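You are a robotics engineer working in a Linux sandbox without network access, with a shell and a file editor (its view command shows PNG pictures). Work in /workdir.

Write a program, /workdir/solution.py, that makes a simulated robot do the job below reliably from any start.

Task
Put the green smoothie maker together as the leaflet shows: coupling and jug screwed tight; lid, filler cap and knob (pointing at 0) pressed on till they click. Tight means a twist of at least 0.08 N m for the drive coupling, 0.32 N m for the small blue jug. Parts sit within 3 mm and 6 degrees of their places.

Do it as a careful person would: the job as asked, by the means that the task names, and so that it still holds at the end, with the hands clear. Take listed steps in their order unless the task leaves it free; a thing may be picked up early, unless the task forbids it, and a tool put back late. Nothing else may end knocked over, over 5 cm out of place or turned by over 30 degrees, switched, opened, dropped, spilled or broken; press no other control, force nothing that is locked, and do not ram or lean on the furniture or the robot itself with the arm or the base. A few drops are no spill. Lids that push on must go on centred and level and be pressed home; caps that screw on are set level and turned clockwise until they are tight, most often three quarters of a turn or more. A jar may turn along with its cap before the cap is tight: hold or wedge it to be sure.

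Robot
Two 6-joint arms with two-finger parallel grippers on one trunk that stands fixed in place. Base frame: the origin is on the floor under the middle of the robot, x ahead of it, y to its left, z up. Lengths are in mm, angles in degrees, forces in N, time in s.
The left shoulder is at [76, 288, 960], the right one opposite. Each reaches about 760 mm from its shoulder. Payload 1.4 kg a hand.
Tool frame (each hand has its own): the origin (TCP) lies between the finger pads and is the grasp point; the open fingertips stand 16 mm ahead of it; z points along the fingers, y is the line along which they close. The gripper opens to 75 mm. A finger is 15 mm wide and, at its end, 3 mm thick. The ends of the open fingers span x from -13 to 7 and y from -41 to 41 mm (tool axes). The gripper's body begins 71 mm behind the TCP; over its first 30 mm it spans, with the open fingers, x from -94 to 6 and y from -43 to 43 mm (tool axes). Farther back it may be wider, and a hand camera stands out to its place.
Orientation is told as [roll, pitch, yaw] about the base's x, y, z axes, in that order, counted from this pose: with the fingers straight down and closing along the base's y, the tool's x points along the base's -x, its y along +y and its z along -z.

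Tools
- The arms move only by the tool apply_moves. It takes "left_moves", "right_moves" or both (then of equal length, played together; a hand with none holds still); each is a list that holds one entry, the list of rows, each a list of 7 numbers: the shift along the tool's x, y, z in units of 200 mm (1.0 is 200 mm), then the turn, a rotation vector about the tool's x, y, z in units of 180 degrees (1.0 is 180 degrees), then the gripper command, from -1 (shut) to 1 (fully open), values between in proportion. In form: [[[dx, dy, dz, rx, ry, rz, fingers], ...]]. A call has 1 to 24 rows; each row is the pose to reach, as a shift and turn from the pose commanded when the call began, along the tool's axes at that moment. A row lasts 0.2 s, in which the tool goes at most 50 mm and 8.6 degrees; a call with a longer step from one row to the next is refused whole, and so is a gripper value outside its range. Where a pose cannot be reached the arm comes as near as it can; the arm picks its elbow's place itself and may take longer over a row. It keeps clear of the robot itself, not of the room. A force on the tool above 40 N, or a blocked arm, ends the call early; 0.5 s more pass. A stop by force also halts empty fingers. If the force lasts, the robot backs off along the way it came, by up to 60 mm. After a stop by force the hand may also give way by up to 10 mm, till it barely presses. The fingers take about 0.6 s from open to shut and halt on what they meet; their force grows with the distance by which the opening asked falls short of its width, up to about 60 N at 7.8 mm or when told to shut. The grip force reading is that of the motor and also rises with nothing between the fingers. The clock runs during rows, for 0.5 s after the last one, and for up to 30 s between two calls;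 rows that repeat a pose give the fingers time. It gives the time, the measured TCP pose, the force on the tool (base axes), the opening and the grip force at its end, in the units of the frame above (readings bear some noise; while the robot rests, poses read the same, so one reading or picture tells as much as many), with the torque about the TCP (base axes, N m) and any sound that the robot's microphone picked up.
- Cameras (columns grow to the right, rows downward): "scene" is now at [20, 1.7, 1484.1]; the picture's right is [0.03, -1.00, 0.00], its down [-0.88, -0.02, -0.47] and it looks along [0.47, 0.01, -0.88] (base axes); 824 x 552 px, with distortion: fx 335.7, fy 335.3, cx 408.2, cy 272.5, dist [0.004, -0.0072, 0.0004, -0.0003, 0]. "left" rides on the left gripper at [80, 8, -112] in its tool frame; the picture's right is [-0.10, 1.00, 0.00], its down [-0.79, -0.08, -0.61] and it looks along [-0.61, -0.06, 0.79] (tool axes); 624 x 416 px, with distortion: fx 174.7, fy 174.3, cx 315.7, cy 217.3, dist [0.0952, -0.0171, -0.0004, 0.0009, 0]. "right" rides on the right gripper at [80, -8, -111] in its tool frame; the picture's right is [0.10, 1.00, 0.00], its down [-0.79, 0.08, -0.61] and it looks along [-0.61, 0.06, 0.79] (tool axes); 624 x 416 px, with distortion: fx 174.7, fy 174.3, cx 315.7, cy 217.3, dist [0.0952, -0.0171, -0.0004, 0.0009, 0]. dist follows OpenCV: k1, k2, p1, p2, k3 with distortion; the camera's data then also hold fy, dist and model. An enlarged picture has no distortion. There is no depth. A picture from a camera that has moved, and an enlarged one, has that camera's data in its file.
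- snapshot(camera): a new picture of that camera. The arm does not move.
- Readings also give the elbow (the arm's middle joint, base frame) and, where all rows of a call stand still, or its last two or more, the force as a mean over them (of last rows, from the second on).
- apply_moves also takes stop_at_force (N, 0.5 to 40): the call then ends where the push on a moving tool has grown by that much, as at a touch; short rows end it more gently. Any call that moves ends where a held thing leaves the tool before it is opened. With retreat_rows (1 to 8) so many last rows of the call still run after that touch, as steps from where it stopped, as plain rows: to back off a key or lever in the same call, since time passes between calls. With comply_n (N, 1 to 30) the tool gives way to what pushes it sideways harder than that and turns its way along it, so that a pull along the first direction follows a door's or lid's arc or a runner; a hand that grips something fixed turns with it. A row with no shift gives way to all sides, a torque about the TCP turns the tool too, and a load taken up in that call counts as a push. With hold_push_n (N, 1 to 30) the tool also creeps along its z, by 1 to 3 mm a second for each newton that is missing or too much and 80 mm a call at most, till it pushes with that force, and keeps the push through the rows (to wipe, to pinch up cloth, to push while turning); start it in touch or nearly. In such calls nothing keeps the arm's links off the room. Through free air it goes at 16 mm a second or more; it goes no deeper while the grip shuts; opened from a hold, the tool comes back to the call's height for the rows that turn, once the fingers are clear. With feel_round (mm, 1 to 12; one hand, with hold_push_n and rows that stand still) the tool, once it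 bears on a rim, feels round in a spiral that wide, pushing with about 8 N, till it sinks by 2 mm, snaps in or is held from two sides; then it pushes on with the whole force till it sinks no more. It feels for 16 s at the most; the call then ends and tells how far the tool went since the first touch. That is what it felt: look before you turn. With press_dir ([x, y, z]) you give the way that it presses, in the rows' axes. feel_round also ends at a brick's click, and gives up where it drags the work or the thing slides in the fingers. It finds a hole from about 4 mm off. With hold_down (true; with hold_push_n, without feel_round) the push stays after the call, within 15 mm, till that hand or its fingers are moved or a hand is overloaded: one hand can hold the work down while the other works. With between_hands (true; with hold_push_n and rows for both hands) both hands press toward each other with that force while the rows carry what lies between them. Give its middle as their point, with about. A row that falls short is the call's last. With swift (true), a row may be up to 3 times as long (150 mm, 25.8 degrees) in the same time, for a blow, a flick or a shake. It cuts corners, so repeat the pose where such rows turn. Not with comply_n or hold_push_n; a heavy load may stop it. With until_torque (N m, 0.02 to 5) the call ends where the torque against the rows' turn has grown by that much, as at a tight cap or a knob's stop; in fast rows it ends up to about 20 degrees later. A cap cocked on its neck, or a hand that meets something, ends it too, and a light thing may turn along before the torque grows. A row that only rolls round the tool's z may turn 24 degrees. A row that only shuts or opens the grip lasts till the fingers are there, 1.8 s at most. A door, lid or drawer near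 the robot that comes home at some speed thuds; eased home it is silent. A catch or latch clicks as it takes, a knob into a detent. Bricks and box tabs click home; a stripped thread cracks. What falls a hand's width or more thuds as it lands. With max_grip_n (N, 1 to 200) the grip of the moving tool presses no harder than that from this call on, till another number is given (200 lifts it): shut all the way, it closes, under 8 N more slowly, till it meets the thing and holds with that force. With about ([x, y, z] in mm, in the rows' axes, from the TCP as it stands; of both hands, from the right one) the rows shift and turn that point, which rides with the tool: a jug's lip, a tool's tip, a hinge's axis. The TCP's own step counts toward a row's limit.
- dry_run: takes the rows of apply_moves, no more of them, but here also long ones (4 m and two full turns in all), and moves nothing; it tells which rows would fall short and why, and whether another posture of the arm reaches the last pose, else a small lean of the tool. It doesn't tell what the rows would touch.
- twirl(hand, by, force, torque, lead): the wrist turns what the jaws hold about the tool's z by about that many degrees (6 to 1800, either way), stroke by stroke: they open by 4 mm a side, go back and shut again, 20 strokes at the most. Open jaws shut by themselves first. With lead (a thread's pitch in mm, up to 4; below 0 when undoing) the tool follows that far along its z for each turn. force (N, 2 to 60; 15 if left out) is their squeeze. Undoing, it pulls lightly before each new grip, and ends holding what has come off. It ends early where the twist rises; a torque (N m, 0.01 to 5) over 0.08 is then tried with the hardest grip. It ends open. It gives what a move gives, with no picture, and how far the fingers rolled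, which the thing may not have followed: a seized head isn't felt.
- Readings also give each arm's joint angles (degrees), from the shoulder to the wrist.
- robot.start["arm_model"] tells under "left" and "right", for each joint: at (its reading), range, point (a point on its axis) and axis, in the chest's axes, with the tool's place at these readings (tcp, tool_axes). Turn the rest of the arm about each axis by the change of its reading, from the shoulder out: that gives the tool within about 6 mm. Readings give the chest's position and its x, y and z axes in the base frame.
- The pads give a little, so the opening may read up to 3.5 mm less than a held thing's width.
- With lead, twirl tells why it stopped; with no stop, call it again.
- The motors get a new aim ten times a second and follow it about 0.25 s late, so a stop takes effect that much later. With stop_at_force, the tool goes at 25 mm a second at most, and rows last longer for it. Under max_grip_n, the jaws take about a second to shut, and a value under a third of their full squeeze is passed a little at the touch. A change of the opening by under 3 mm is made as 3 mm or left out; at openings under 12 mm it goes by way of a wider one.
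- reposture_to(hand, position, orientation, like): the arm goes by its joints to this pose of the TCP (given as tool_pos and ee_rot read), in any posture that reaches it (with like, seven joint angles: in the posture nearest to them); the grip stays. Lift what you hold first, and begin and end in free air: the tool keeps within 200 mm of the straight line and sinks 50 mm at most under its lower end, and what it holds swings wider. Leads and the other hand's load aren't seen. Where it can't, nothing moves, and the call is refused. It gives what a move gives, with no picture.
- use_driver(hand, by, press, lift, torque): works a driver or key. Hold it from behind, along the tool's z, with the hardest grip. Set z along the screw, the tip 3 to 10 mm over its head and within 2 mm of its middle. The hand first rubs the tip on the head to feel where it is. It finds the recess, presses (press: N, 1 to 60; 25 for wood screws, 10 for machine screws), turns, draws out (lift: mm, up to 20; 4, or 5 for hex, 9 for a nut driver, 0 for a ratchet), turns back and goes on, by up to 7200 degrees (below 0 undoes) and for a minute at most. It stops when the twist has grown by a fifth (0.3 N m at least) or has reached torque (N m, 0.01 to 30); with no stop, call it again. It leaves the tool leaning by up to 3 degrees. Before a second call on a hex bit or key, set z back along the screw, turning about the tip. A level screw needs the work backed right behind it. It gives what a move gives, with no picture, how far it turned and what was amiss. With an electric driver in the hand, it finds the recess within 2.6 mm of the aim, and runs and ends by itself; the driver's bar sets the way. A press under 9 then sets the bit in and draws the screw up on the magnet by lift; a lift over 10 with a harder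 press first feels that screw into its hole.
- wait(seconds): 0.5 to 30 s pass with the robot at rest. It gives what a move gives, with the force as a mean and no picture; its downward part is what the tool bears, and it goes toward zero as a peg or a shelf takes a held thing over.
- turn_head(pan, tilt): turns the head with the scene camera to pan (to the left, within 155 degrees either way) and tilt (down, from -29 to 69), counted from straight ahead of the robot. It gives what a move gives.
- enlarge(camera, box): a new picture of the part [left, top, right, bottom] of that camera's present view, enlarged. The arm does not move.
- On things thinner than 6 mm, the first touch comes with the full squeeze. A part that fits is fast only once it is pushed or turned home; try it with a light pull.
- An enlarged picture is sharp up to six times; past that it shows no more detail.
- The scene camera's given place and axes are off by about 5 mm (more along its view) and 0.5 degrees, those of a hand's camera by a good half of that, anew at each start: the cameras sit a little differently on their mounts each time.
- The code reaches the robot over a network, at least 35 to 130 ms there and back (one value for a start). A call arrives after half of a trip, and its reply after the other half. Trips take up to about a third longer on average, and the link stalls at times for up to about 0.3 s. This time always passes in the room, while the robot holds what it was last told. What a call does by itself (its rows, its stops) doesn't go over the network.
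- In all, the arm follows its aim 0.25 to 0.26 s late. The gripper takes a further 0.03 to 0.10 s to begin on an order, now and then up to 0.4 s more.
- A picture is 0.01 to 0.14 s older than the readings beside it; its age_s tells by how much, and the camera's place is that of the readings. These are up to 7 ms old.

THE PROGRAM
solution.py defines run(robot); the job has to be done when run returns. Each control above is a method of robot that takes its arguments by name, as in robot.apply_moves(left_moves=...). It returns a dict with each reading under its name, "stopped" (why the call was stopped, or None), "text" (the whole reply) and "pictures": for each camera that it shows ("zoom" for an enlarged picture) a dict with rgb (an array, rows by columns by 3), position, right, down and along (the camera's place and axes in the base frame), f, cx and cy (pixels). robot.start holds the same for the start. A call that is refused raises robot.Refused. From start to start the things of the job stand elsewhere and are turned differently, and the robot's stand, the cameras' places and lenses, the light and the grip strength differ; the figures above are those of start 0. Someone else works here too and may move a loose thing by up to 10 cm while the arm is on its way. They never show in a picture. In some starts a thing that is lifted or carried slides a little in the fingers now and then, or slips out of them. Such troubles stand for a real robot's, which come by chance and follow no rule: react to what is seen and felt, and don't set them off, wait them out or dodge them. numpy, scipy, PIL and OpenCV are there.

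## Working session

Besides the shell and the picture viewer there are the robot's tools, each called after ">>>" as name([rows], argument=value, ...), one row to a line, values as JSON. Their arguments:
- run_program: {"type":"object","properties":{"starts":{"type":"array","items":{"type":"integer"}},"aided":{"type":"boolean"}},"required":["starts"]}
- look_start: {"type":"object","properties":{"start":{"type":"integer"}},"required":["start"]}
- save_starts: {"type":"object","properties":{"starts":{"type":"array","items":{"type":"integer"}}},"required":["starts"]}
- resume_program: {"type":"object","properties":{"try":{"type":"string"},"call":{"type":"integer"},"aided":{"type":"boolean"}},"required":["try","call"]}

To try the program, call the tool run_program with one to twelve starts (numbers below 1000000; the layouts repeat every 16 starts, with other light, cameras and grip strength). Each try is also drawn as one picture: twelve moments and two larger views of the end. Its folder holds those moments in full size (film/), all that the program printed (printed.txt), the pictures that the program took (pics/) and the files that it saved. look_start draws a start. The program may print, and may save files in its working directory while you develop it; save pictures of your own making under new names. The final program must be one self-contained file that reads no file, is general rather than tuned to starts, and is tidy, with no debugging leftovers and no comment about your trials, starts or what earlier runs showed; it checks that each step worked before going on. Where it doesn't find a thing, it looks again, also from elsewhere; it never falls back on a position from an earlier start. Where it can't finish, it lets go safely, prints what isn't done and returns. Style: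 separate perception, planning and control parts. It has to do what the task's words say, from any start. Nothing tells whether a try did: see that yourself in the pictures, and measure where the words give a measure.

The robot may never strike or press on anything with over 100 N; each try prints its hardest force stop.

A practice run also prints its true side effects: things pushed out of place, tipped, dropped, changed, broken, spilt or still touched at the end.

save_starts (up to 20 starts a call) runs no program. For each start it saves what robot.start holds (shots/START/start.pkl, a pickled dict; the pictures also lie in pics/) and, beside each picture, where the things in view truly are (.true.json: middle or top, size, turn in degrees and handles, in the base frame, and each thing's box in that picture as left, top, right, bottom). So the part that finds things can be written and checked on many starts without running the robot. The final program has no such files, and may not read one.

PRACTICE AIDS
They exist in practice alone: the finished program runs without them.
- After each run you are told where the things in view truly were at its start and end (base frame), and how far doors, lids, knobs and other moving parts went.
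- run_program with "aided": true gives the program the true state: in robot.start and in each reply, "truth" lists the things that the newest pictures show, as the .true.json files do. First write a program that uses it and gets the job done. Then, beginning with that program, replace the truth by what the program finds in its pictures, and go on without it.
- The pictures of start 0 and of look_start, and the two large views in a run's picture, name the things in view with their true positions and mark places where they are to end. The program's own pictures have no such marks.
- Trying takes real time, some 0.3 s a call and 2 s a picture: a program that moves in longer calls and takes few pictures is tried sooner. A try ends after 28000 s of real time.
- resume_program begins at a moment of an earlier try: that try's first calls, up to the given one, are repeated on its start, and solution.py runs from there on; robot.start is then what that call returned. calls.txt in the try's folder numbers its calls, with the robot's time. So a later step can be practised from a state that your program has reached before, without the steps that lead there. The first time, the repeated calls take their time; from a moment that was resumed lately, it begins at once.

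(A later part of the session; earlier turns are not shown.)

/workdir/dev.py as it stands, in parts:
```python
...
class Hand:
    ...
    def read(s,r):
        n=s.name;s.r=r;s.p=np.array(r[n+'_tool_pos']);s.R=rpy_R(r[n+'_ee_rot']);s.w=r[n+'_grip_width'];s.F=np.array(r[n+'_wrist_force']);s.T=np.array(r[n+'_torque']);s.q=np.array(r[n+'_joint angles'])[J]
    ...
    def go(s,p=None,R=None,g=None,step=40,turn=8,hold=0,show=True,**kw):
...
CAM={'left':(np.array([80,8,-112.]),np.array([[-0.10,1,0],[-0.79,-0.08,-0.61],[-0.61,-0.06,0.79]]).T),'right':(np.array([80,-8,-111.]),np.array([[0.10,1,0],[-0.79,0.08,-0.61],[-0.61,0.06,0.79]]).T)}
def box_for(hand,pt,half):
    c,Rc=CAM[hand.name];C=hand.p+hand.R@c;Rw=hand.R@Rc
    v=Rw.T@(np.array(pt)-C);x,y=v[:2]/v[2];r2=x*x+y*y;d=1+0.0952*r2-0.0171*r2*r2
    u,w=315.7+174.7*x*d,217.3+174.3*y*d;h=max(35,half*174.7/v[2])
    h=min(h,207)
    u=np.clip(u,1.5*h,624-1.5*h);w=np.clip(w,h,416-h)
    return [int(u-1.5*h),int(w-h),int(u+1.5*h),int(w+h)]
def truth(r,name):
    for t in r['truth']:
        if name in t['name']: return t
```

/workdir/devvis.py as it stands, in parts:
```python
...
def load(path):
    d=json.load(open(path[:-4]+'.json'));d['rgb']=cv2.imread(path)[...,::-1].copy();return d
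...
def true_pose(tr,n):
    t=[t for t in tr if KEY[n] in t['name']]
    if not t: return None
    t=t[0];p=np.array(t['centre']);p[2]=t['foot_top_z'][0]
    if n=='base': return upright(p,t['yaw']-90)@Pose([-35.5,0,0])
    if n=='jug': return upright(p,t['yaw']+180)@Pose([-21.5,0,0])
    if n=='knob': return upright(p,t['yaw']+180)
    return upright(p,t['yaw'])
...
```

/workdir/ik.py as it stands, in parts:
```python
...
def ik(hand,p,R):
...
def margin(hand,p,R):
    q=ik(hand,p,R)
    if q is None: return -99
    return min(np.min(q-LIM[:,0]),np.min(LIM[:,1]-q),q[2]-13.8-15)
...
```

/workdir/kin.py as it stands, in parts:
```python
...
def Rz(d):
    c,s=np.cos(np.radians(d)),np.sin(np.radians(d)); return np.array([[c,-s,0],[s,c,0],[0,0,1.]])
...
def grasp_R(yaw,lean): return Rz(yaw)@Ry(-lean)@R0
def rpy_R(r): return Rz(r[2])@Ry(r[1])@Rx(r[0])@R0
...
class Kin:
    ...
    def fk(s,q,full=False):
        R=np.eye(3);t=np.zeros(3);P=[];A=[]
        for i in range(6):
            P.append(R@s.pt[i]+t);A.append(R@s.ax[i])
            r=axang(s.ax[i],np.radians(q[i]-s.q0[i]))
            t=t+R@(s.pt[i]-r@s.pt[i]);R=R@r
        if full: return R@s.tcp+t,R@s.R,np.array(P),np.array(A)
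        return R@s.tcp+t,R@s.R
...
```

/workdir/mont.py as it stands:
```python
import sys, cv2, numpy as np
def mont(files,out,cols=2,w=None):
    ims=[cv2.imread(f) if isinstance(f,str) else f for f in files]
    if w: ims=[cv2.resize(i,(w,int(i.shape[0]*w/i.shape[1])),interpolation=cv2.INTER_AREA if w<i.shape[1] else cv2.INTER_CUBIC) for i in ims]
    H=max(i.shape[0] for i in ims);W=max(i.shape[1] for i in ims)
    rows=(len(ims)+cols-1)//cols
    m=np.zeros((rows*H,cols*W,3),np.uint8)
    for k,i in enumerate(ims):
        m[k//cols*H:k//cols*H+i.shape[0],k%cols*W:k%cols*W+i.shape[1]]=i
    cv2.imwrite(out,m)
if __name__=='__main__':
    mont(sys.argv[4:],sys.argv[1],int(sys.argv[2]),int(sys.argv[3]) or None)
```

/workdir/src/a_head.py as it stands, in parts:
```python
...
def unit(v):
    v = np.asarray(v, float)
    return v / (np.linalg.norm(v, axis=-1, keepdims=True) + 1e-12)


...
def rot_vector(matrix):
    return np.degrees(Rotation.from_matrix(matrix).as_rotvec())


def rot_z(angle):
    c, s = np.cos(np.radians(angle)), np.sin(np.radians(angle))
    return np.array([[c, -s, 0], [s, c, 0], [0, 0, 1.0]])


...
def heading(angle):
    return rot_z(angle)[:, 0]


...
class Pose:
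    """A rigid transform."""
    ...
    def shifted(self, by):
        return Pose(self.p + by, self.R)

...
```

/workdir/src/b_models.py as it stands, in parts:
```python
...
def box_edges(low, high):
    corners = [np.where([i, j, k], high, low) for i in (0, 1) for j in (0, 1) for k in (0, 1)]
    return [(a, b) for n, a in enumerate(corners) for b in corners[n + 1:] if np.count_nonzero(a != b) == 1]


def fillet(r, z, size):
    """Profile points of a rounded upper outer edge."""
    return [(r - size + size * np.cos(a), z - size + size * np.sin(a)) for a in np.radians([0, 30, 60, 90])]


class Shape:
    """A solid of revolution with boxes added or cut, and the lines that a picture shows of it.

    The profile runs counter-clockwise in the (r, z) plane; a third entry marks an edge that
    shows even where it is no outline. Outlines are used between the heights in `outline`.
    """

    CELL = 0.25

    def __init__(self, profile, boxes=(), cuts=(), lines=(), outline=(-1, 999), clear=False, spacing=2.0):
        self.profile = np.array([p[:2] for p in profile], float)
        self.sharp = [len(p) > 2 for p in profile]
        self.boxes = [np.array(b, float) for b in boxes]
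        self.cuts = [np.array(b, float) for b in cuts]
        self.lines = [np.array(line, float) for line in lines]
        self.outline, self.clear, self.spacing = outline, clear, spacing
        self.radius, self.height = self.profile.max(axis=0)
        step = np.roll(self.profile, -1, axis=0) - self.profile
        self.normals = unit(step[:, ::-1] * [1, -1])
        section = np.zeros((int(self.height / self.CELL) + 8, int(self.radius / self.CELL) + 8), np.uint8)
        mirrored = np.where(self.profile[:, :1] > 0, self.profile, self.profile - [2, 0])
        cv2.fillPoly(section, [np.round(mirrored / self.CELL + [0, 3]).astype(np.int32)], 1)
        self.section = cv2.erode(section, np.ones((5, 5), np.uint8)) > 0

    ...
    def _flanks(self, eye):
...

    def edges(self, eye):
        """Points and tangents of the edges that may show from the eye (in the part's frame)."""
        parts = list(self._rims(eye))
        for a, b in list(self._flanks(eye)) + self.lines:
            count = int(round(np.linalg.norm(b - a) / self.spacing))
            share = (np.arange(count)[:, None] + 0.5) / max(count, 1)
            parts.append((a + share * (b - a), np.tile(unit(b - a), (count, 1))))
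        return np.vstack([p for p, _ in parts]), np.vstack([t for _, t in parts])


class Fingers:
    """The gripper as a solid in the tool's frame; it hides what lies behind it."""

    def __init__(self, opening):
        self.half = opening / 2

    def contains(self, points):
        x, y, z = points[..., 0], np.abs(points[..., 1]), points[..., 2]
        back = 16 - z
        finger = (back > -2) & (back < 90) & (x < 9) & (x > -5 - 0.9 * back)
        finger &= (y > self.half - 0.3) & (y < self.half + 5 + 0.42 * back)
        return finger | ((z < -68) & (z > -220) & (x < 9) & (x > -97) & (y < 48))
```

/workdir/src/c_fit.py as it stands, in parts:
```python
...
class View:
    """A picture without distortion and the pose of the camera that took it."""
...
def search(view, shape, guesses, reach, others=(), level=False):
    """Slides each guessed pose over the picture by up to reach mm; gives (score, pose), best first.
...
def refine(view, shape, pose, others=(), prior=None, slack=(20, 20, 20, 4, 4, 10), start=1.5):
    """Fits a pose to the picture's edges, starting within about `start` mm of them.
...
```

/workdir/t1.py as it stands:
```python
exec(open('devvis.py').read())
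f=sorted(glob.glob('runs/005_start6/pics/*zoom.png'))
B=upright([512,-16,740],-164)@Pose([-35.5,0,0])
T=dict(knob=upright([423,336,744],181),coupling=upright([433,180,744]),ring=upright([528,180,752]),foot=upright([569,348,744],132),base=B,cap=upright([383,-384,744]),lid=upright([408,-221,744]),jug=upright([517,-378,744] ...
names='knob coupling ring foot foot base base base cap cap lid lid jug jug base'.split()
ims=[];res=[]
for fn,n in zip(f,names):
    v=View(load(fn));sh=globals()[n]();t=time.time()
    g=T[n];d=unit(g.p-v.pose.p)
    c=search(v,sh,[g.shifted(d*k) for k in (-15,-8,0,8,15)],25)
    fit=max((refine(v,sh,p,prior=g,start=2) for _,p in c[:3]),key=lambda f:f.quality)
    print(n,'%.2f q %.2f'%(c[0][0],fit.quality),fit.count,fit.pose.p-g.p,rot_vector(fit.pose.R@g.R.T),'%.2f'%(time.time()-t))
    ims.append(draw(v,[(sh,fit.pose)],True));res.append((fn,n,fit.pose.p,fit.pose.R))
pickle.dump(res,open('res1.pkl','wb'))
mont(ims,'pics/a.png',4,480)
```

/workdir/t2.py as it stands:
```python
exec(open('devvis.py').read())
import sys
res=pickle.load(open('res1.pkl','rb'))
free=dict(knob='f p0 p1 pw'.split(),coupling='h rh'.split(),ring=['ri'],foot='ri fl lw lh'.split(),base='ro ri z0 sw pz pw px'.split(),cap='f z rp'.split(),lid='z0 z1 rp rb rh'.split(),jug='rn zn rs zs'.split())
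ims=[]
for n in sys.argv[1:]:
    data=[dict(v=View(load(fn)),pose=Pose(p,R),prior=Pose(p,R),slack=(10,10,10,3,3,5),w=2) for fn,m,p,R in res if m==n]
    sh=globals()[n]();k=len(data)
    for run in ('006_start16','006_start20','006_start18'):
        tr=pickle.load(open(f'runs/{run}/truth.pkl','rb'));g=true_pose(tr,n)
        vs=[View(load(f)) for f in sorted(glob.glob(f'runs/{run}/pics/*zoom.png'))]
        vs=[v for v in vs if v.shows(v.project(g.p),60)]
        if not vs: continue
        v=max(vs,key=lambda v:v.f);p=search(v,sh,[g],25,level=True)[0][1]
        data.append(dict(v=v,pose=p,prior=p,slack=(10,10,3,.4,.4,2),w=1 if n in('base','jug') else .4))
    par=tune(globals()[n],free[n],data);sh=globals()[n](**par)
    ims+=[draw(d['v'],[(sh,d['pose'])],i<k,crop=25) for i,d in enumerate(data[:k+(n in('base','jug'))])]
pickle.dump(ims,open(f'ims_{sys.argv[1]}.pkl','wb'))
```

View /workdir/pics/a.png

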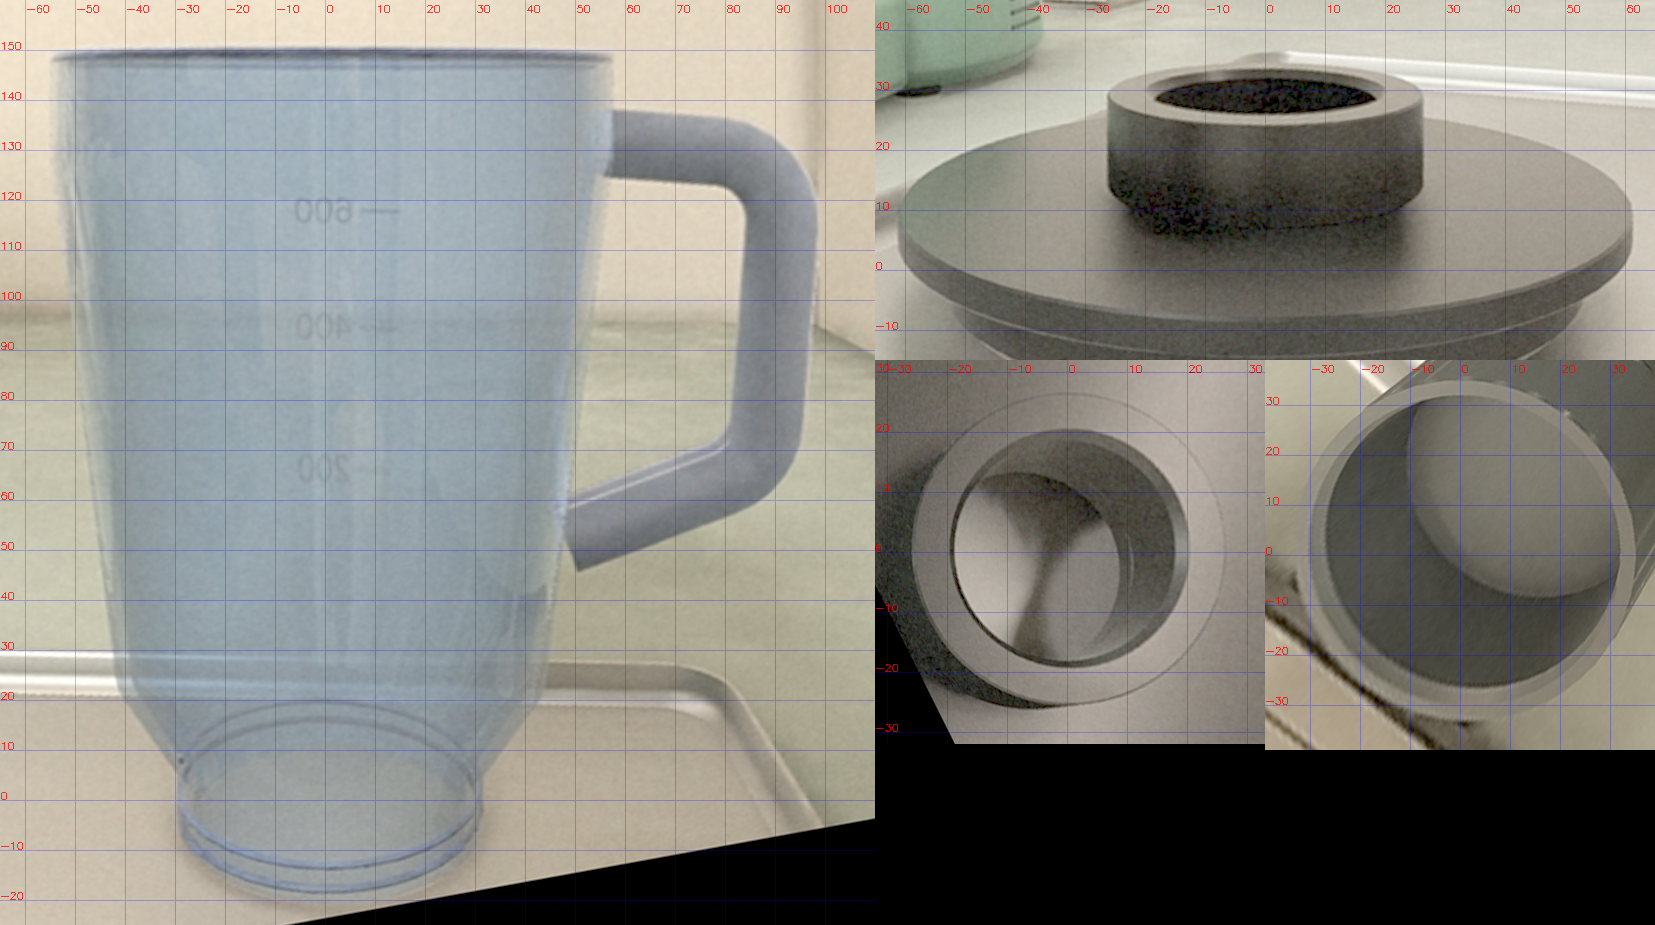

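```bash
cd /workdir; python3 - <<'E'
s=open('src/b_models.py').read()
s=s.replace('''    def __init__(self, profile, boxes=(), cuts=(), lines=(), outline=(-1, 999), clear=False, spacing=2.0):
        self.profile = np.array([p[:2] for p in profile], float)
''','''    def __init__(self, profile, boxes=(), cuts=(), rods=(), lines=(), outline=(-1, 999), clear=False, spacing=2.0):
        self.profile = np.array([p[:2] for p in profile], float)
        self.rods = [(np.array(a, float), np.array(b, float), r) for a, b, r in rods]
''')
s=s.replace('''    """A solid of revolution with boxes added or cut, and the lines that a picture shows of it.
''','''    """A solid of revolution with boxes and round rods, and the lines that a picture shows of it.
''')
s=s.replace('''    def edges(self, eye):
        """Points''','''    def _rod_sides(self, eye):
        for a, b, radius in self.rods:
            across = radius * unit(np.cross(b - a, eye - a))
            yield a + across, b + across
            yield a - across, b - across

    def edges(self, eye):
        """Points''')
s=s.replace("list(self._flanks(eye)) + self.lines","[*self._flanks(eye), *self._rod_sides(eye), *self.lines]")
s=s.replace('''class Shape:
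''','''def stroke(points, width):
    """Both borders of a painted line."""
    points = np.array(points, float)
    sides = width / 2 * unit(np.cross(np.diff(points, axis=0), UP))
    return [(a + k * s, b + k * s) for a, b, s in zip(points, points[1:], sides) for k in (-1, 1)]


class Shape:
''',1)
s=s.replace('''class Fingers:''','''class Stack:
    """Several shapes at fixed poses, taken as one."""

    def __init__(self, members):
        self.members = members
        self.radius = max(shape.radius for shape, _ in members)

    def contains(self, points):
        return np.any([shape.contains(pose.inv @ points) for shape, pose in self.members], axis=0)

    def edges(self, eye):
        found = [(pose, *shape.edges(pose.inv @ eye)) for shape, pose in self.members]
        return np.vstack([pose @ p for pose, p, _ in found]), np.vstack([t @ pose.R.T for pose, _, t in found])


class Fingers:''')
open('src/b_models.py','w').write(s)
E
cat > shapes0.py <<'E'
def knob(r=16,h=18,f=3.5,p0=3,p1=15,pw=2.5):
    return Shape([(0,0),(r,0),*fillet(r,h,f),(0,h)],lines=stroke([(p0,0,h+.3),(p1,0,h+.3)],pw),spacing=1.2)
def coupling(r=15,h=9,rh=3.5):
    return Shape([(rh,0),(r,0),(r,h,1),(rh,h,1)],spacing=1.2)
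def foot(r=35,h=32,ri=30,fl=19,lw=6,lh=11,lr=45):
    lugs=[[(33,-lw,0),(lr,lw,lh)],[(-lr,-lw,0),(-33,lw,lh)]]
    return Shape([(0,0),(r,0),(r,h,1),(ri,h,1),(ri,fl,1),(0,fl)],boxes=lugs,lines=sum([box_edges(*b) for b in lugs],[]))
def ring(r=29.5,ri=23,h=4):
    return Shape([(ri,0),(r,0),(r,h,1),(ri,h,1)],spacing=1.5)
def cap(r=22,h=28,f=4.5,z=7.5,rp=16.5):
    return Shape([(0,0),(rp,0),(rp,z),(r,z),*fillet(r,h,f),(0,h)],spacing=1.5)
def lid(r=58,z0=10,z1=15,rp=49,rb=26,h=30,rh=18,rc=20,zh=10):
    return Shape([(0,0),(rp,0),(rp,z0),(r,z0),(r,z1,1),(rb,z1),(rb,h,1),(rc,h,1),(rh,h-2),(rh,zh),(0,zh)],spacing=2.5)
def jug(r=55,h=150,rn=30,zn=12,rs=43,zs=32,w=2,hx=0,hz=0,hr=6.5):
    path=np.array([(57,0,131),(80,0,129.5),(88,0,126),(91.5,0,118),(88.5,0,72),(85,0,66),(80,0,64),(50,0,53)])+[hx,0,hz]
    return Shape([(rn-w,0),(rn,0),(rn,zn),(rs,zs),(r,h,1),(r-w,h),(rs-w,zs),(rn-w,zn)],rods=[(path[i],path[i+1],hr) for i in (0,3,6)],clear=True,spacing=3)
DIGITS=[[[(-2.6,0),(-2.3,2.6),(-1.1,4.1),(1.1,4.1),(2.3,2.6),(2.6,0),(2.3,-2.6),(1.1,-4.1),(-1.1,-4.1),(-2.3,-2.6),(-2.6,0)]],
[[(0.3,4),(0.3,-3.4)],[(-3.4,-4.2),(3.4,-4.2)]],
[[(-2.6,2.3),(-1.7,3.9),(0,4.3),(1.8,3.8),(2.5,2.2),(1.7,0.4),(-2,-2.8)],[(-3,-4.2),(3.4,-4.2)]],
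[[(-2.6,2.4),(-1.5,4),(0,4.3),(1.8,3.8),(2.4,2.3),(1.6,0.7)],[(1.8,-0.6),(2.7,-2.2),(1.9,-3.8),(0,-4.3),(-1.9,-3.8),(-2.8,-2.2)]]]
def base(ro=45,ri=36,z0=92.75,h=104,sw=7.75,sx=94,pz=34.5,pw=42,px=134,pr=4,sr=3,sh=8,kh=8,dr=26,dx=0,dy=0):
    lines=[]
    for s in (-1,1):
        for t in (-1,1):
            a,b=[np.array([t*sw,s*np.sqrt(r*r-sw*sw),h]) for r in (ri,ro)]
            lines+=[(a,b),(a,a-(h-z0)*UP),(b,b-(h-z0)*UP)]
    for k,g in enumerate(DIGITS):
        c=np.array([sx+dx,dy,pz])+dr*heading(45*k-90)
        for st in g: lines+=stroke([c+[-v,u,0] for u,v in st],1.6)
    x,y,z=px-pr,pw-pr,pz-pr
    rods=[((66,-y,z),(x,-y,z),pr),((66,y,z),(x,y,z),pr),((x,-y,z),(x,y,z),pr),((sx,0,pz),(sx,0,pz+kh),sr),((0,0,z0),(0,0,z0+sh),sr)]
    return Shape([(0,4),(62,4),(60,40),(50,z0-3),(47,z0),(ro,z0,1),(ro,h,1),(ri,h,1),(ri,z0,1),(0,z0)],cuts=[[(-sw,-50,z0),(sw,50,h+2)]],boxes=[[(40,-pw+pr/4,5),(px-pr/4,pw-pr/4,pz-pr/4)]],rods=rods,lines=lines,outline=(z0-.1,999),spacing=1.8) 
E
sed -i "s/^free=.*/free=dict(foot='ri fl lw lh lr'.split(),base='pz sx dr dx dy pw px pr ro ri z0 sw sr'.split(),lid='z0 z1 rp rb rh rc zh'.split(),jug='hx hz hr r rn zn rs zs'.split())/; s/prior=Pose(p,R),slack=(10,10,10,3,3,5),w=2/prior=Pose(p,R),slack=(10,10,10,3,3,5),w=1.5/" t2.py
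sed -i "s/jug=upright(\[517,-378,744\])/jug=upright([517,-356.5,744],-90)/" t1.py; python3 t1.py | tail -12;  (python3 t2.py foot lid jug & python3 t2.py base; wait)
cat > solution.py <<'E'
import sys; sys.path.insert(0,'/workdir')
from dev import *
def run(robot):
    S=robot.start;log=[];rng=np.random.default_rng(1)
    t=truth(S,'base');a=np.radians(t['yaw']+90);C=np.array(t['centre'])+35.5*np.array([np.cos(a),np.sin(a),0]);C[2]=835
    for name,sg in (('left',1),('right',-1)):
        H=Hand(robot,name);H.go([330,200*sg,1030],grasp_R(0,30),show=False)
        n=0
        for it in range(2000):
            yaw=-30*sg+rng.uniform(-60,60);lean=rng.uniform(10,60);R=grasp_R(yaw,lean)
            p=C+[0,0,rng.uniform(50,130)]-Rz(yaw)@[rng.uniform(0,80),0,0]
            c,Rc=CAM[name];v=(R@Rc).T@(C-p-R@c)
            if margin(name,p,R)<5 or abs(v[1]/v[2])>.75 or (sg<0 and yaw>60): continue
            H.go(p,R,show=False);r=robot.enlarge(camera=name,box=box_for(H,C-[0,0,25],85));log.append((name,H.cp,H.cR,H.r,r['pictures']['zoom']));n+=1
            if n==18: break
        H.go([330,200*sg,1030],grasp_R(0,30),show=False)
        if sg>0:
            press=[]
            H.go([440,100,800],grasp_R(-20,35),g=-1,show=False)
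            for d in ([0,0,-40],[0,0,-15],[0,0,-15],[0,0,-15],[5,5,0],[0,-10,-10],[0,0,-10],[0,0,50],[0,0,60]):
                H.go(H.cp+d,hold=2,step=10);press.append((H.cp,H.cR,H.r))
        H.go([230,430*sg,1000],grasp_R(0,0),g=1,show=False)
    pickle.dump((log,press,S['truth']),open('log.pkl','wb'))
E
```

```text
foot 0.62 q 0.73 196 [ 0.73 -0.64 -1.91] [-0.71  1.41 -1.15] 0.11
foot 0.76 q 0.61 353 [ 6.26 -0.32 -5.9 ] [-0.49  0.9   0.29] 0.10
base 0.57 q 0.92 431 [ 3.48 -1.11 -5.84] [ 0.25  1.93 -1.11] 0.15
base 0.63 q 0.98 320 [ 0.17  0.5  -4.82] [ 0.12  2.03 -1.04] 0.13
base 0.55 q 0.95 574 [-0.31 -1.71 -4.27] [-0.31  2.06 -1.28] 0.18
cap 0.95 q 0.96 116 [-0.5   1.06  1.43] [-0.33  0.32  0.18] 0.09
cap 0.82 q 0.92 153 [-0.29  1.12  3.06] [ 1.97 -0.42 -0.03] 0.09
lid 0.67 q 0.90 243 [-0.73  9.74  1.72] [ 1.38 -0.32 -0.02] 0.10
lid 0.59 q 0.78 363 [-1.    2.94  4.12] [ 3.19  0.31 -0.  ] 0.13
jug 0.61 q 0.77 421 [1.8  3.17 6.54] [ 2.98 -2.45  3.63] 0.13
jug 0.43 q 0.60 161 [-0.06 11.07  2.4 ] [2.03 0.99 0.15] 0.11
base 0.36 q 0.67 570 [-6.01  6.57  5.17] [2.09 1.85 4.28] 0.22
foot 0.638 {'r': 35, 'h': 32, 'ri': 32, 'fl': 19.25, 'lw': 6.5, 'lh': 10, 'lr': 45.25}
lid 0.756 {'r': 58, 'z0': 10.75, 'z1': 15, 'rp': 49.5, 'rb': 26.25, 'h': 30, 'rh': 20, 'rc': 20, 'zh': 10}
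jug 0.485 {'r': 55, 'h': 150, 'rn': 30, 'zn': 10, 'rs': 43, 'zs': 32.5, 'w': 2, 'hx': -0.75, 'hz': 0.5, 'hr': 6.75}
base 0.753 {'ro': 45, 'ri': 35.75, 'z0': 92.75, 'h': 104, 'sw': 7.75, 'sx': 94, 'pz': 34.5, 'pw': 43, 'px': 134.5, 'pr': 5, 'sr': 3, 'sh': 8, 'kh': 8, 'dr': 26.25, 'dx': -0.25, 'dy': -0.5}
```

>>> run_program(starts=[12], aided=true)

```text
start 12: the program ran to its end; ended at 93 s after 88 calls; force stops 1, the hardest at 41 N; side effects: none; picture: runs/008_start12/film.png
truly, at the start (base frame, mm): green motor base middle [524.0, 15.0, 792.0], turned -92.0 degrees; jug foot middle [542.0, 353.0, 760.0], turned -120.0 degrees; sealing ring middle [525.0, 216.0, 754.0], turned -83.0 degrees; speed knob middle [421.0, 276.0, 753.0], turned 172.0 degrees; drive coupling middle [431.0, 204.0, 750.0], turned -83.0 degrees; small blue jug middle [561.0, -284.0, 819.0], turned 98.0 degrees; small black lid middle [453.0, -163.0, 759.0], turned -82.0 degrees; yellow filler cap middle [451.0, -328.0, 758.0], turned -82.0 degrees; baking tray middle [509.0, -234.0, 746.0], turned -82.0 degrees; baking tray middle [478.0, 270.0, 746.0], turned -83.0 degrees
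truly, at the end (base frame, mm): green motor base middle [524.0, 15.0, 792.0], turned -92.0 degrees; jug foot middle [544.0, 357.0, 760.0], turned -120.0 degrees; sealing ring middle [527.0, 220.0, 754.0], turned -82.0 degrees; speed knob middle [423.0, 279.0, 753.0], turned 172.0 degrees; drive coupling middle [433.0, 207.0, 750.0], turned -82.0 degrees; small blue jug middle [561.0, -284.0, 819.0], turned 98.0 degrees; small black lid middle [453.0, -163.0, 759.0], turned -82.0 degrees; yellow filler cap middle [451.0, -328.0, 758.0], turned -82.0 degrees; baking tray middle [479.0, 274.0, 746.0], turned -82.0 degrees; baking tray middle [509.0, -234.0, 746.0], turned -82.0 degrees
left t 43.2 cmd [440. 100. 760.] err [ 4.6 -2.4  7.6] [-0.63 -1.05  0.53] F [0.1 0.5 1.6] T [0.04 0.02 0.  ] w 0.0 45.2 stop None real 1.4 []
left t 44.6 cmd [440. 100. 745.] err [ 4.3 -2.1 21. ] [-0.56 -1.08  0.58] F [-5.8  3.3 14.9] T [0.03 0.16 0.04] w 0.0 45.2 stop None real 1.9 []
left t 46.0 cmd [440. 100. 730.] err [ 4.6 -2.  33.9] [-0.48 -1.1   0.44] F [-12.    6.1  26.7] T [0.09 0.24 0.  ] w 0.0 45.3 stop None real 3.0 []
left t 47.1 cmd [440. 100. 715.] err [ 4.  -4.2 52.2] [-0.53 -0.76  0.33] F [-1.5  0.2  3.9] T [ 0.05  0.06 -0.02] w 0.1 0.3 stop stopped in row 3 (left hand): the force on the tool passed its limit at 41 N (the readings are from after the stop); the commanded pose is now the measured one real 2.1 []
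left t 48.3 cmd [445. 105. 715.] err [ 0.1 -7.3 52.4] [-0.76 -0.68  0.05] F [-3.5  0.6  4.9] T [-0.02  0.04  0.01] w 0.1 0.6 stop None real 0.9 []
left t 49.7 cmd [445.  95. 705.] err [-1.1 -0.2 61. ] [-0.29 -0.32 -0.02] F [-7.   3.6 12. ] T [ 0.    0.08 -0.02] w 0.0 0.1 stop None real 0.9 []
left t 50.9 cmd [445.  95. 695.] err [-0.7 -0.1 69.7] [ 0. -0. -0.] F [-11.1   6.   20.8] T [ 0.04  0.2  -0.01] w 0.0 0.1 stop None real 1.5 []
left t 52.9 cmd [445.  95. 745.] err [-2.2  0.7 35.4] [0.37 0.29 0.07] F [-0.1  0.4 -0.9] T [0.01 0.01 0.04] w 0.0 0.3 stop None real 1.3 []
left t 55.1 cmd [445.  95. 805.] err [-1.2  0.7 36.3] [0.29 0.32 0.11] F [ 0.7  0.2 -1.8] T [-0.03 -0.04 -0.04] w 0.0 0.2 stop None real 1.1 []
```

```bash
cd /workdir; sed -i 's/^def base(.*/def base(ro=45,ri=35.75,z0=92.75,h=104,sw=7.75,sx=94,pz=34.5,pw=43,px=134.5,pr=5,sr=3,sh=8,kh=8,dr=26.2,dx=-0.2,dy=-0.3):/' shapes0.py
cat > t4.py <<'E'
exec(open('devvis.py').read())
import ik as IK,kin
log,press,tr=pickle.load(open('runs/008_start12/log.pkl','rb'))
S=pickle.load(open('shots/12/start.pkl','rb'))
K={h:kin.Kin(S['arm_model'][h],np.array(S['chest position'])) for h in ('left','right')}
def jac(h,q):
    p,R,P,A=K[h].fk(q,True);return np.vstack([np.cross(A,p-P).T/1000,A.T])
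def dq_tau(h,cp,cR,r):
    q=IK.ik(h,np.array(r[h+'_tool_pos']),kin.rpy_R(r[h+'_ee_rot']));qc=IK.ik(h,cp,cR)
    return qc-q,-jac(h,q).T@np.r_[r[h+'_wrist_force'],r[h+'_torque']]
for cp,cR,r in press[:3]: print(*dq_tau('left',cp,cR,r))
d=np.array([dq_tau(h,cp,cR,r) for h,cp,cR,r,_ in log if h=='left'])
for j in range(6): print(j,'k',np.polyfit(np.radians(d[:,0,j]),d[:,1,j],1),'dq range',d[:,0,j].min(),d[:,0,j].max(),np.corrcoef(d[:,0,j],d[:,1,j])[0,1])
sh=base();g=true_pose(tr,'base');out=[]
for h,cp,cR,r,pic in log:
    v=View(pic);dd=unit(g.p+[0,0,100]-v.pose.p)
    c=search(v,sh,[g.shifted(dd*k) for k in (-12,0,12)],25)
    f=max((refine(v,sh,p,prior=g,start=3) for _,p in c),key=lambda f:f.quality);f=refine(v,sh,f.pose,prior=g,start=1)
    q=IK.ik(h,np.array(r[h+'_tool_pos']),kin.rpy_R(r[h+'_ee_rot']))
    out.append((h,q,IK.ik(h,cp,cR),v.pose.p,v.pose.R,f.pose.p,f.pose.R,f.quality,np.array(r[h+'_tool_pos']),kin.rpy_R(r[h+'_ee_rot'])))
    if len(out)%3==0: print(h[0],q.round(),'q %.2f'%f.quality,f.pose@[0,0,100]-g@[0,0,100],rot_vector(f.pose.R@g.R.T))
pickle.dump((out,g.p,g.R),open('cal12.pkl','wb'))
E
python3 t4.py
cat > t5.py <<'E'
exec(open('devvis.py').read())
import ik as IK,kin
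from scipy.optimize import least_squares
out,gp,gR=pickle.load(open('cal12.pkl','rb'));g=Pose(gp,gR)
S=pickle.load(open('shots/12/start.pkl','rb'))
K={h:kin.Kin(S['arm_model'][h],np.array(S['chest position'])) for h in ('left','right')}
def grav(h,q):
    p,R,P,A=K[h].fk(q,True);ms=[(1,(P[1]+P[2])/2,1.4),(2,(P[2]+P[3])/2,1.0),(3,P[4],.4),(4,P[5],.4),(5,p-R@[44,0,80],.7)]
    return np.array([sum(m*9.81e-3*np.cross(c-P[j],[0,0,-1])@A[j] for l,c,m in ms if l>=j) for j in range(6)])
for h in ('left','right'):
  D=[o for o in out if o[0]==h and o[7]>.7]
  for mode in ('off','off+sag','off+sag+back'):
    def res(x,raw=False):
        E=[]
        for _,q,qc,vp,vR,fp,fR,qual,tp,tR in D:
            dq=x[:6].copy()
            if 'sag' in mode: dq+=x[18:24]*grav(h,q)
            if 'back' in mode: dq+=x[24:30]*np.sign(qc-q)
            T0=Pose(*K[h].fk(q));T1=Pose(*K[h].fk(q+dq))
            cam=Pose(tp,tR).inv@Pose(vp,vR)
            o=T1@cam@Pose(x[6:9],rot(x[9:12]))@Pose(vp,vR).inv@Pose(fp,fR)
            G=Pose(g.p+x[12:15],rot_z(x[15])@g.R)
            E.append(np.r_[o@[0,0,100]-G@[0,0,100],rot_vector(o.R@G.R.T)])
        E=np.array(E)
        if raw: return E
        return np.r_[(E/[.4,.4,.4,.15,.15,.15]).ravel(),x[:6]/2,x[6:9]/2,x[9:12]/.3,x[12:16]/.5,x[16:18],x[18:24]/.5,x[24:30]/.3]
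    s=least_squares(res,np.zeros(30),loss='soft_l1');x=s.x
    print(h,mode,len(D),'rms',res(x,True).std(0),'\n  off',x[:6],'cam',x[6:12],'\n  sag',x[18:24],'back',x[24:])
E
python3 t5.py
```

```text
[-0.05  0.86  0.29  0.03 -0.29 -0.49] [ 0.21  0.6   0.33  0.1  -0.11  0.04]
[-0.07  3.32  0.35 -2.51 -0.41 -0.52] [ 0.14  4.72  1.07 -0.06 -0.15  0.  ]
[-0.05  5.71  0.37 -4.91 -0.37 -0.33] [-0.08  8.17  1.27 -0.41 -0.19  0.08]
0 k [42.32  0.04] dq range -0.5159990475232767 0.39451060779732927 0.46920495356652214
1 k [-3.46 -0.35] dq range -1.5250203151505204 1.3394179264946402 -0.13899022707590702
2 k [17.11 -0.36] dq range -1.4802956856897396 2.1052062140814485 0.4804282329270902
3 k [-10.78  -0.28] dq range -1.2873188099530983 1.666591100190054 -0.3017662939380042
4 k [-6.56  0.01] dq range -0.717297652064488 0.6387613744981309 -0.38267621662466256
5 k [ 8.29 -0.01] dq range -0.9016413813320945 0.5698307495136561 0.7411369884085305
l [ 24.  33.  88.  12.  71. -18.] q 0.94 [ 1.84 -9.36 11.9 ] [-2.33 -3.39  0.15]
l [ 20.  39.  80.  15.  49. -32.] q 0.95 [ 4.22 -9.87 12.55] [-2.11 -4.   -0.16]
l [ 39.  44.  58.  52. 116.  43.] q 0.98 [  0.72 -16.42   9.91] [-3.72 -3.18 -0.16]
l [ 41.  37.  71.  33. 130.  39.] q 0.98 [  0.65 -16.92  12.33] [-3.91 -3.07 -0.07]
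l [ 19.  45.  60.  50.  56. -51.] q 0.90 [ 6.81 -9.55  8.94] [-2.04 -3.91 -0.1 ]
l [ 27.  44.  55.  50.  81. -16.] q 0.94 [  5.76 -14.86  10.59] [-2.75 -3.53  0.06]
r [29. 28. 95.  3. 80. -7.] q 0.96 [ 2.48  2.85 11.27] [ 3.05 -0.56 -0.48]
r [ 40.  52.  46.  60. 112.  43.] q 0.98 [2.61 0.75 5.06] [ 2.94 -0.7  -1.3 ]
r [ 30.  50.  49.  52.  82. -15.] q 0.96 [4.96 3.31 8.13] [ 2.85 -0.57 -1.22]
r [ 35.  51.  54.  43. 101.  16.] q 0.94 [3.41 1.5  6.92] [ 2.97 -0.76 -1.85]
r [ 45.  41.  80.  17. 134.  38.] q 0.90 [-0.38  3.65  7.  ] [ 3.52 -0.94 -1.14]
r [ 28.  48.  53.  40.  70. -24.] q 0.97 [3.49 4.05 8.39] [ 2.84 -0.23 -0.95]
left off 18 rms [1.98 1.34 2.59 0.21 0.25 0.29] 
  off [-0.24  0.62 -0.1   4.21  0.5  -0.01] cam [-2.75  3.12 -0.56 -0.15  0.23  0.34] 
  sag [0. 0. 0. 0. 0. 0.] back [0. 0. 0. 0. 0. 0.]
left off+sag 18 rms [1.94 1.34 2.59 0.22 0.28 0.28] 
  off [-0.39  1.63 -0.56  4.13  0.49  0.04] cam [-2.79  3.5   0.14 -0.22  0.25  0.38] 
  sag [ 0.   -0.05 -0.05  0.28  0.18 -0.  ] back [0. 0. 0. 0. 0. 0.]
left off+sag+back 18 rms [1.6  0.8  2.56 0.23 0.26 0.28] 
  off [-0.36  1.26  1.34  3.79  0.55 -0.19] cam [-2.74  2.94 -1.26 -0.32  0.1   0.22] 
  sag [-0.    0.01 -0.41  0.66  0.48 -0.  ] back [-0.15 -0.12 -0.06  0.08 -0.01 -0.06]
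right off 18 rms [0.86 1.06 0.44 0.06 0.07 0.36] 
  off [ 0.65  0.37 -0.11  1.53  1.67 -1.65] cam [ 2.75 -0.91 -0.36  0.29  0.42  0.06] 
  sag [0. 0. 0. 0. 0. 0.] back [0. 0. 0. 0. 0. 0.]
right off+sag 18 rms [0.88 1.11 0.39 0.04 0.09 0.31] 
  off [ 0.45  1.59 -0.45  1.66  1.71 -1.63] cam [ 2.75 -0.12  1.07  0.01  0.43  0.05] 
  sag [ 0.   -0.05 -0.09  0.29  0.99 -0.  ] back [0. 0. 0. 0. 0. 0.]
right off+sag+back 18 rms [0.53 0.8  0.35 0.05 0.09 0.36] 
  off [ 0.32  1.55 -0.7   1.66  1.71 -1.62] cam [3.07 0.07 0.57 0.06 0.4  0.03] 
  sag [-0.   -0.04 -0.06  0.25  1.04 -0.  ] back [-0.14 -0.03 -0.01 -0.03 -0.01 -0.09]
```

```bash
cd /workdir; stat -c '%y %n' runs/006_start*/solution.py runs/006_start*/film.png runs/008*/solution.py runs/008*/film.png | cut -c12-19,36- | sort; cat runs/008_start12/calls.txt | tail -3
python3 - <<'E'
exec(open('devvis.py').read())
out,gp,gR=pickle.load(open('cal12.pkl','rb'));g=Pose(gp,gR)
for o in out[:18]:
    f=Pose(o[5],o[6]);print('%.2f'%o[7],f@[0,0,100]-g@[0,0,100],end=' | ')
log,press,tr=pickle.load(open('runs/008_start12/log.pkl','rb'))
print([k for k in log[0][3] if 'left' not in k and 'right' not in k])
E
```

```text
00:00:00 runs/006_start16/film.png
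00:00:00 runs/006_start18/film.png
00:00:00 runs/006_start20/film.png
00:00:00 runs/006_start25/film.png
00:00:00 runs/006_start3/film.png
00:00:00 runs/006_start30/film.png
00:00:00 runs/006_start31/film.png
00:00:00 runs/006_start45/film.png
00:00:00 runs/008_start12/film.png
14:05:41 runs/006_start18/solution.py
14:05:42 runs/006_start20/solution.py
14:05:42 runs/006_start30/solution.py
14:05:42 runs/006_start45/solution.py
14:06:04 runs/006_start3/solution.py
14:06:05 runs/006_start16/solution.py
14:06:05 runs/006_start25/solution.py
14:06:05 runs/006_start31/solution.py
14:12:47 runs/008_start12/solution.py
86 88.4 s enlarge
87 90.9 s apply_moves
88 93.0 s apply_moves
0.87 [ -0.41 -12.89  21.52] | 0.89 [ 14.62 -15.18  21.27] | 0.94 [ 1.84 -9.36 11.9 ] | 0.97 [  2.03 -16.39   9.59] | 0.97 [  0.82 -16.61   8.93] | 0.95 [ 4.22 -9.87 12.55] | 0.92 [  1.42 -14.63  18.8 ] | 0.95 [  2.79 -11.59  15.68] | 0.98 [  0.72 -16.42   9.91] | 0.94 [ 6.92 -8.87 12.01] | 0.95 [  2.2  -12.79  11.38] | 0.98 [  0.65 -16.92  12.33] | 0.92 [ -2.4  -11.41  15.35] | 0.96 [  2.03 -13.33  18.78] | 0.90 [ 6.81 -9.55  8.94] | 0.95 [  4.36 -16.31  11.08] | 0.96 [  6.59 -11.55  12.45] | 0.94 [  5.76 -14.86  10.59] | ['stopped', 'text', 'time', 'chest position', 'chest axes', 'head pan, tilt', 'truth', 'pictures']
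```

```bash
cd /workdir && ls && wc -l src/*.py *.py
```

```text
__pycache__
baseviews.pkl
cal12.pkl
dev.py
devvis.py
ik.py
ims_base.pkl
ims_foot.pkl
ims_knob.pkl
kin.py
mont.py
pics
res1.pkl
runs
shapes0.py
shots
solution.py
src
start0
t1.py
t2.py
t3.py
t4.py
t5.py
vis0.py
   98 src/a_head.py
  133 src/b_models.py
  192 src/c_fit.py
   38 dev.py
   66 devvis.py
   38 ik.py
   39 kin.py
   12 mont.py
   32 shapes0.py
   23 solution.py
   15 t1.py
   18 t2.py
   13 t3.py
   22 t4.py
   28 t5.py
   14 vis0.py
  781 total
```

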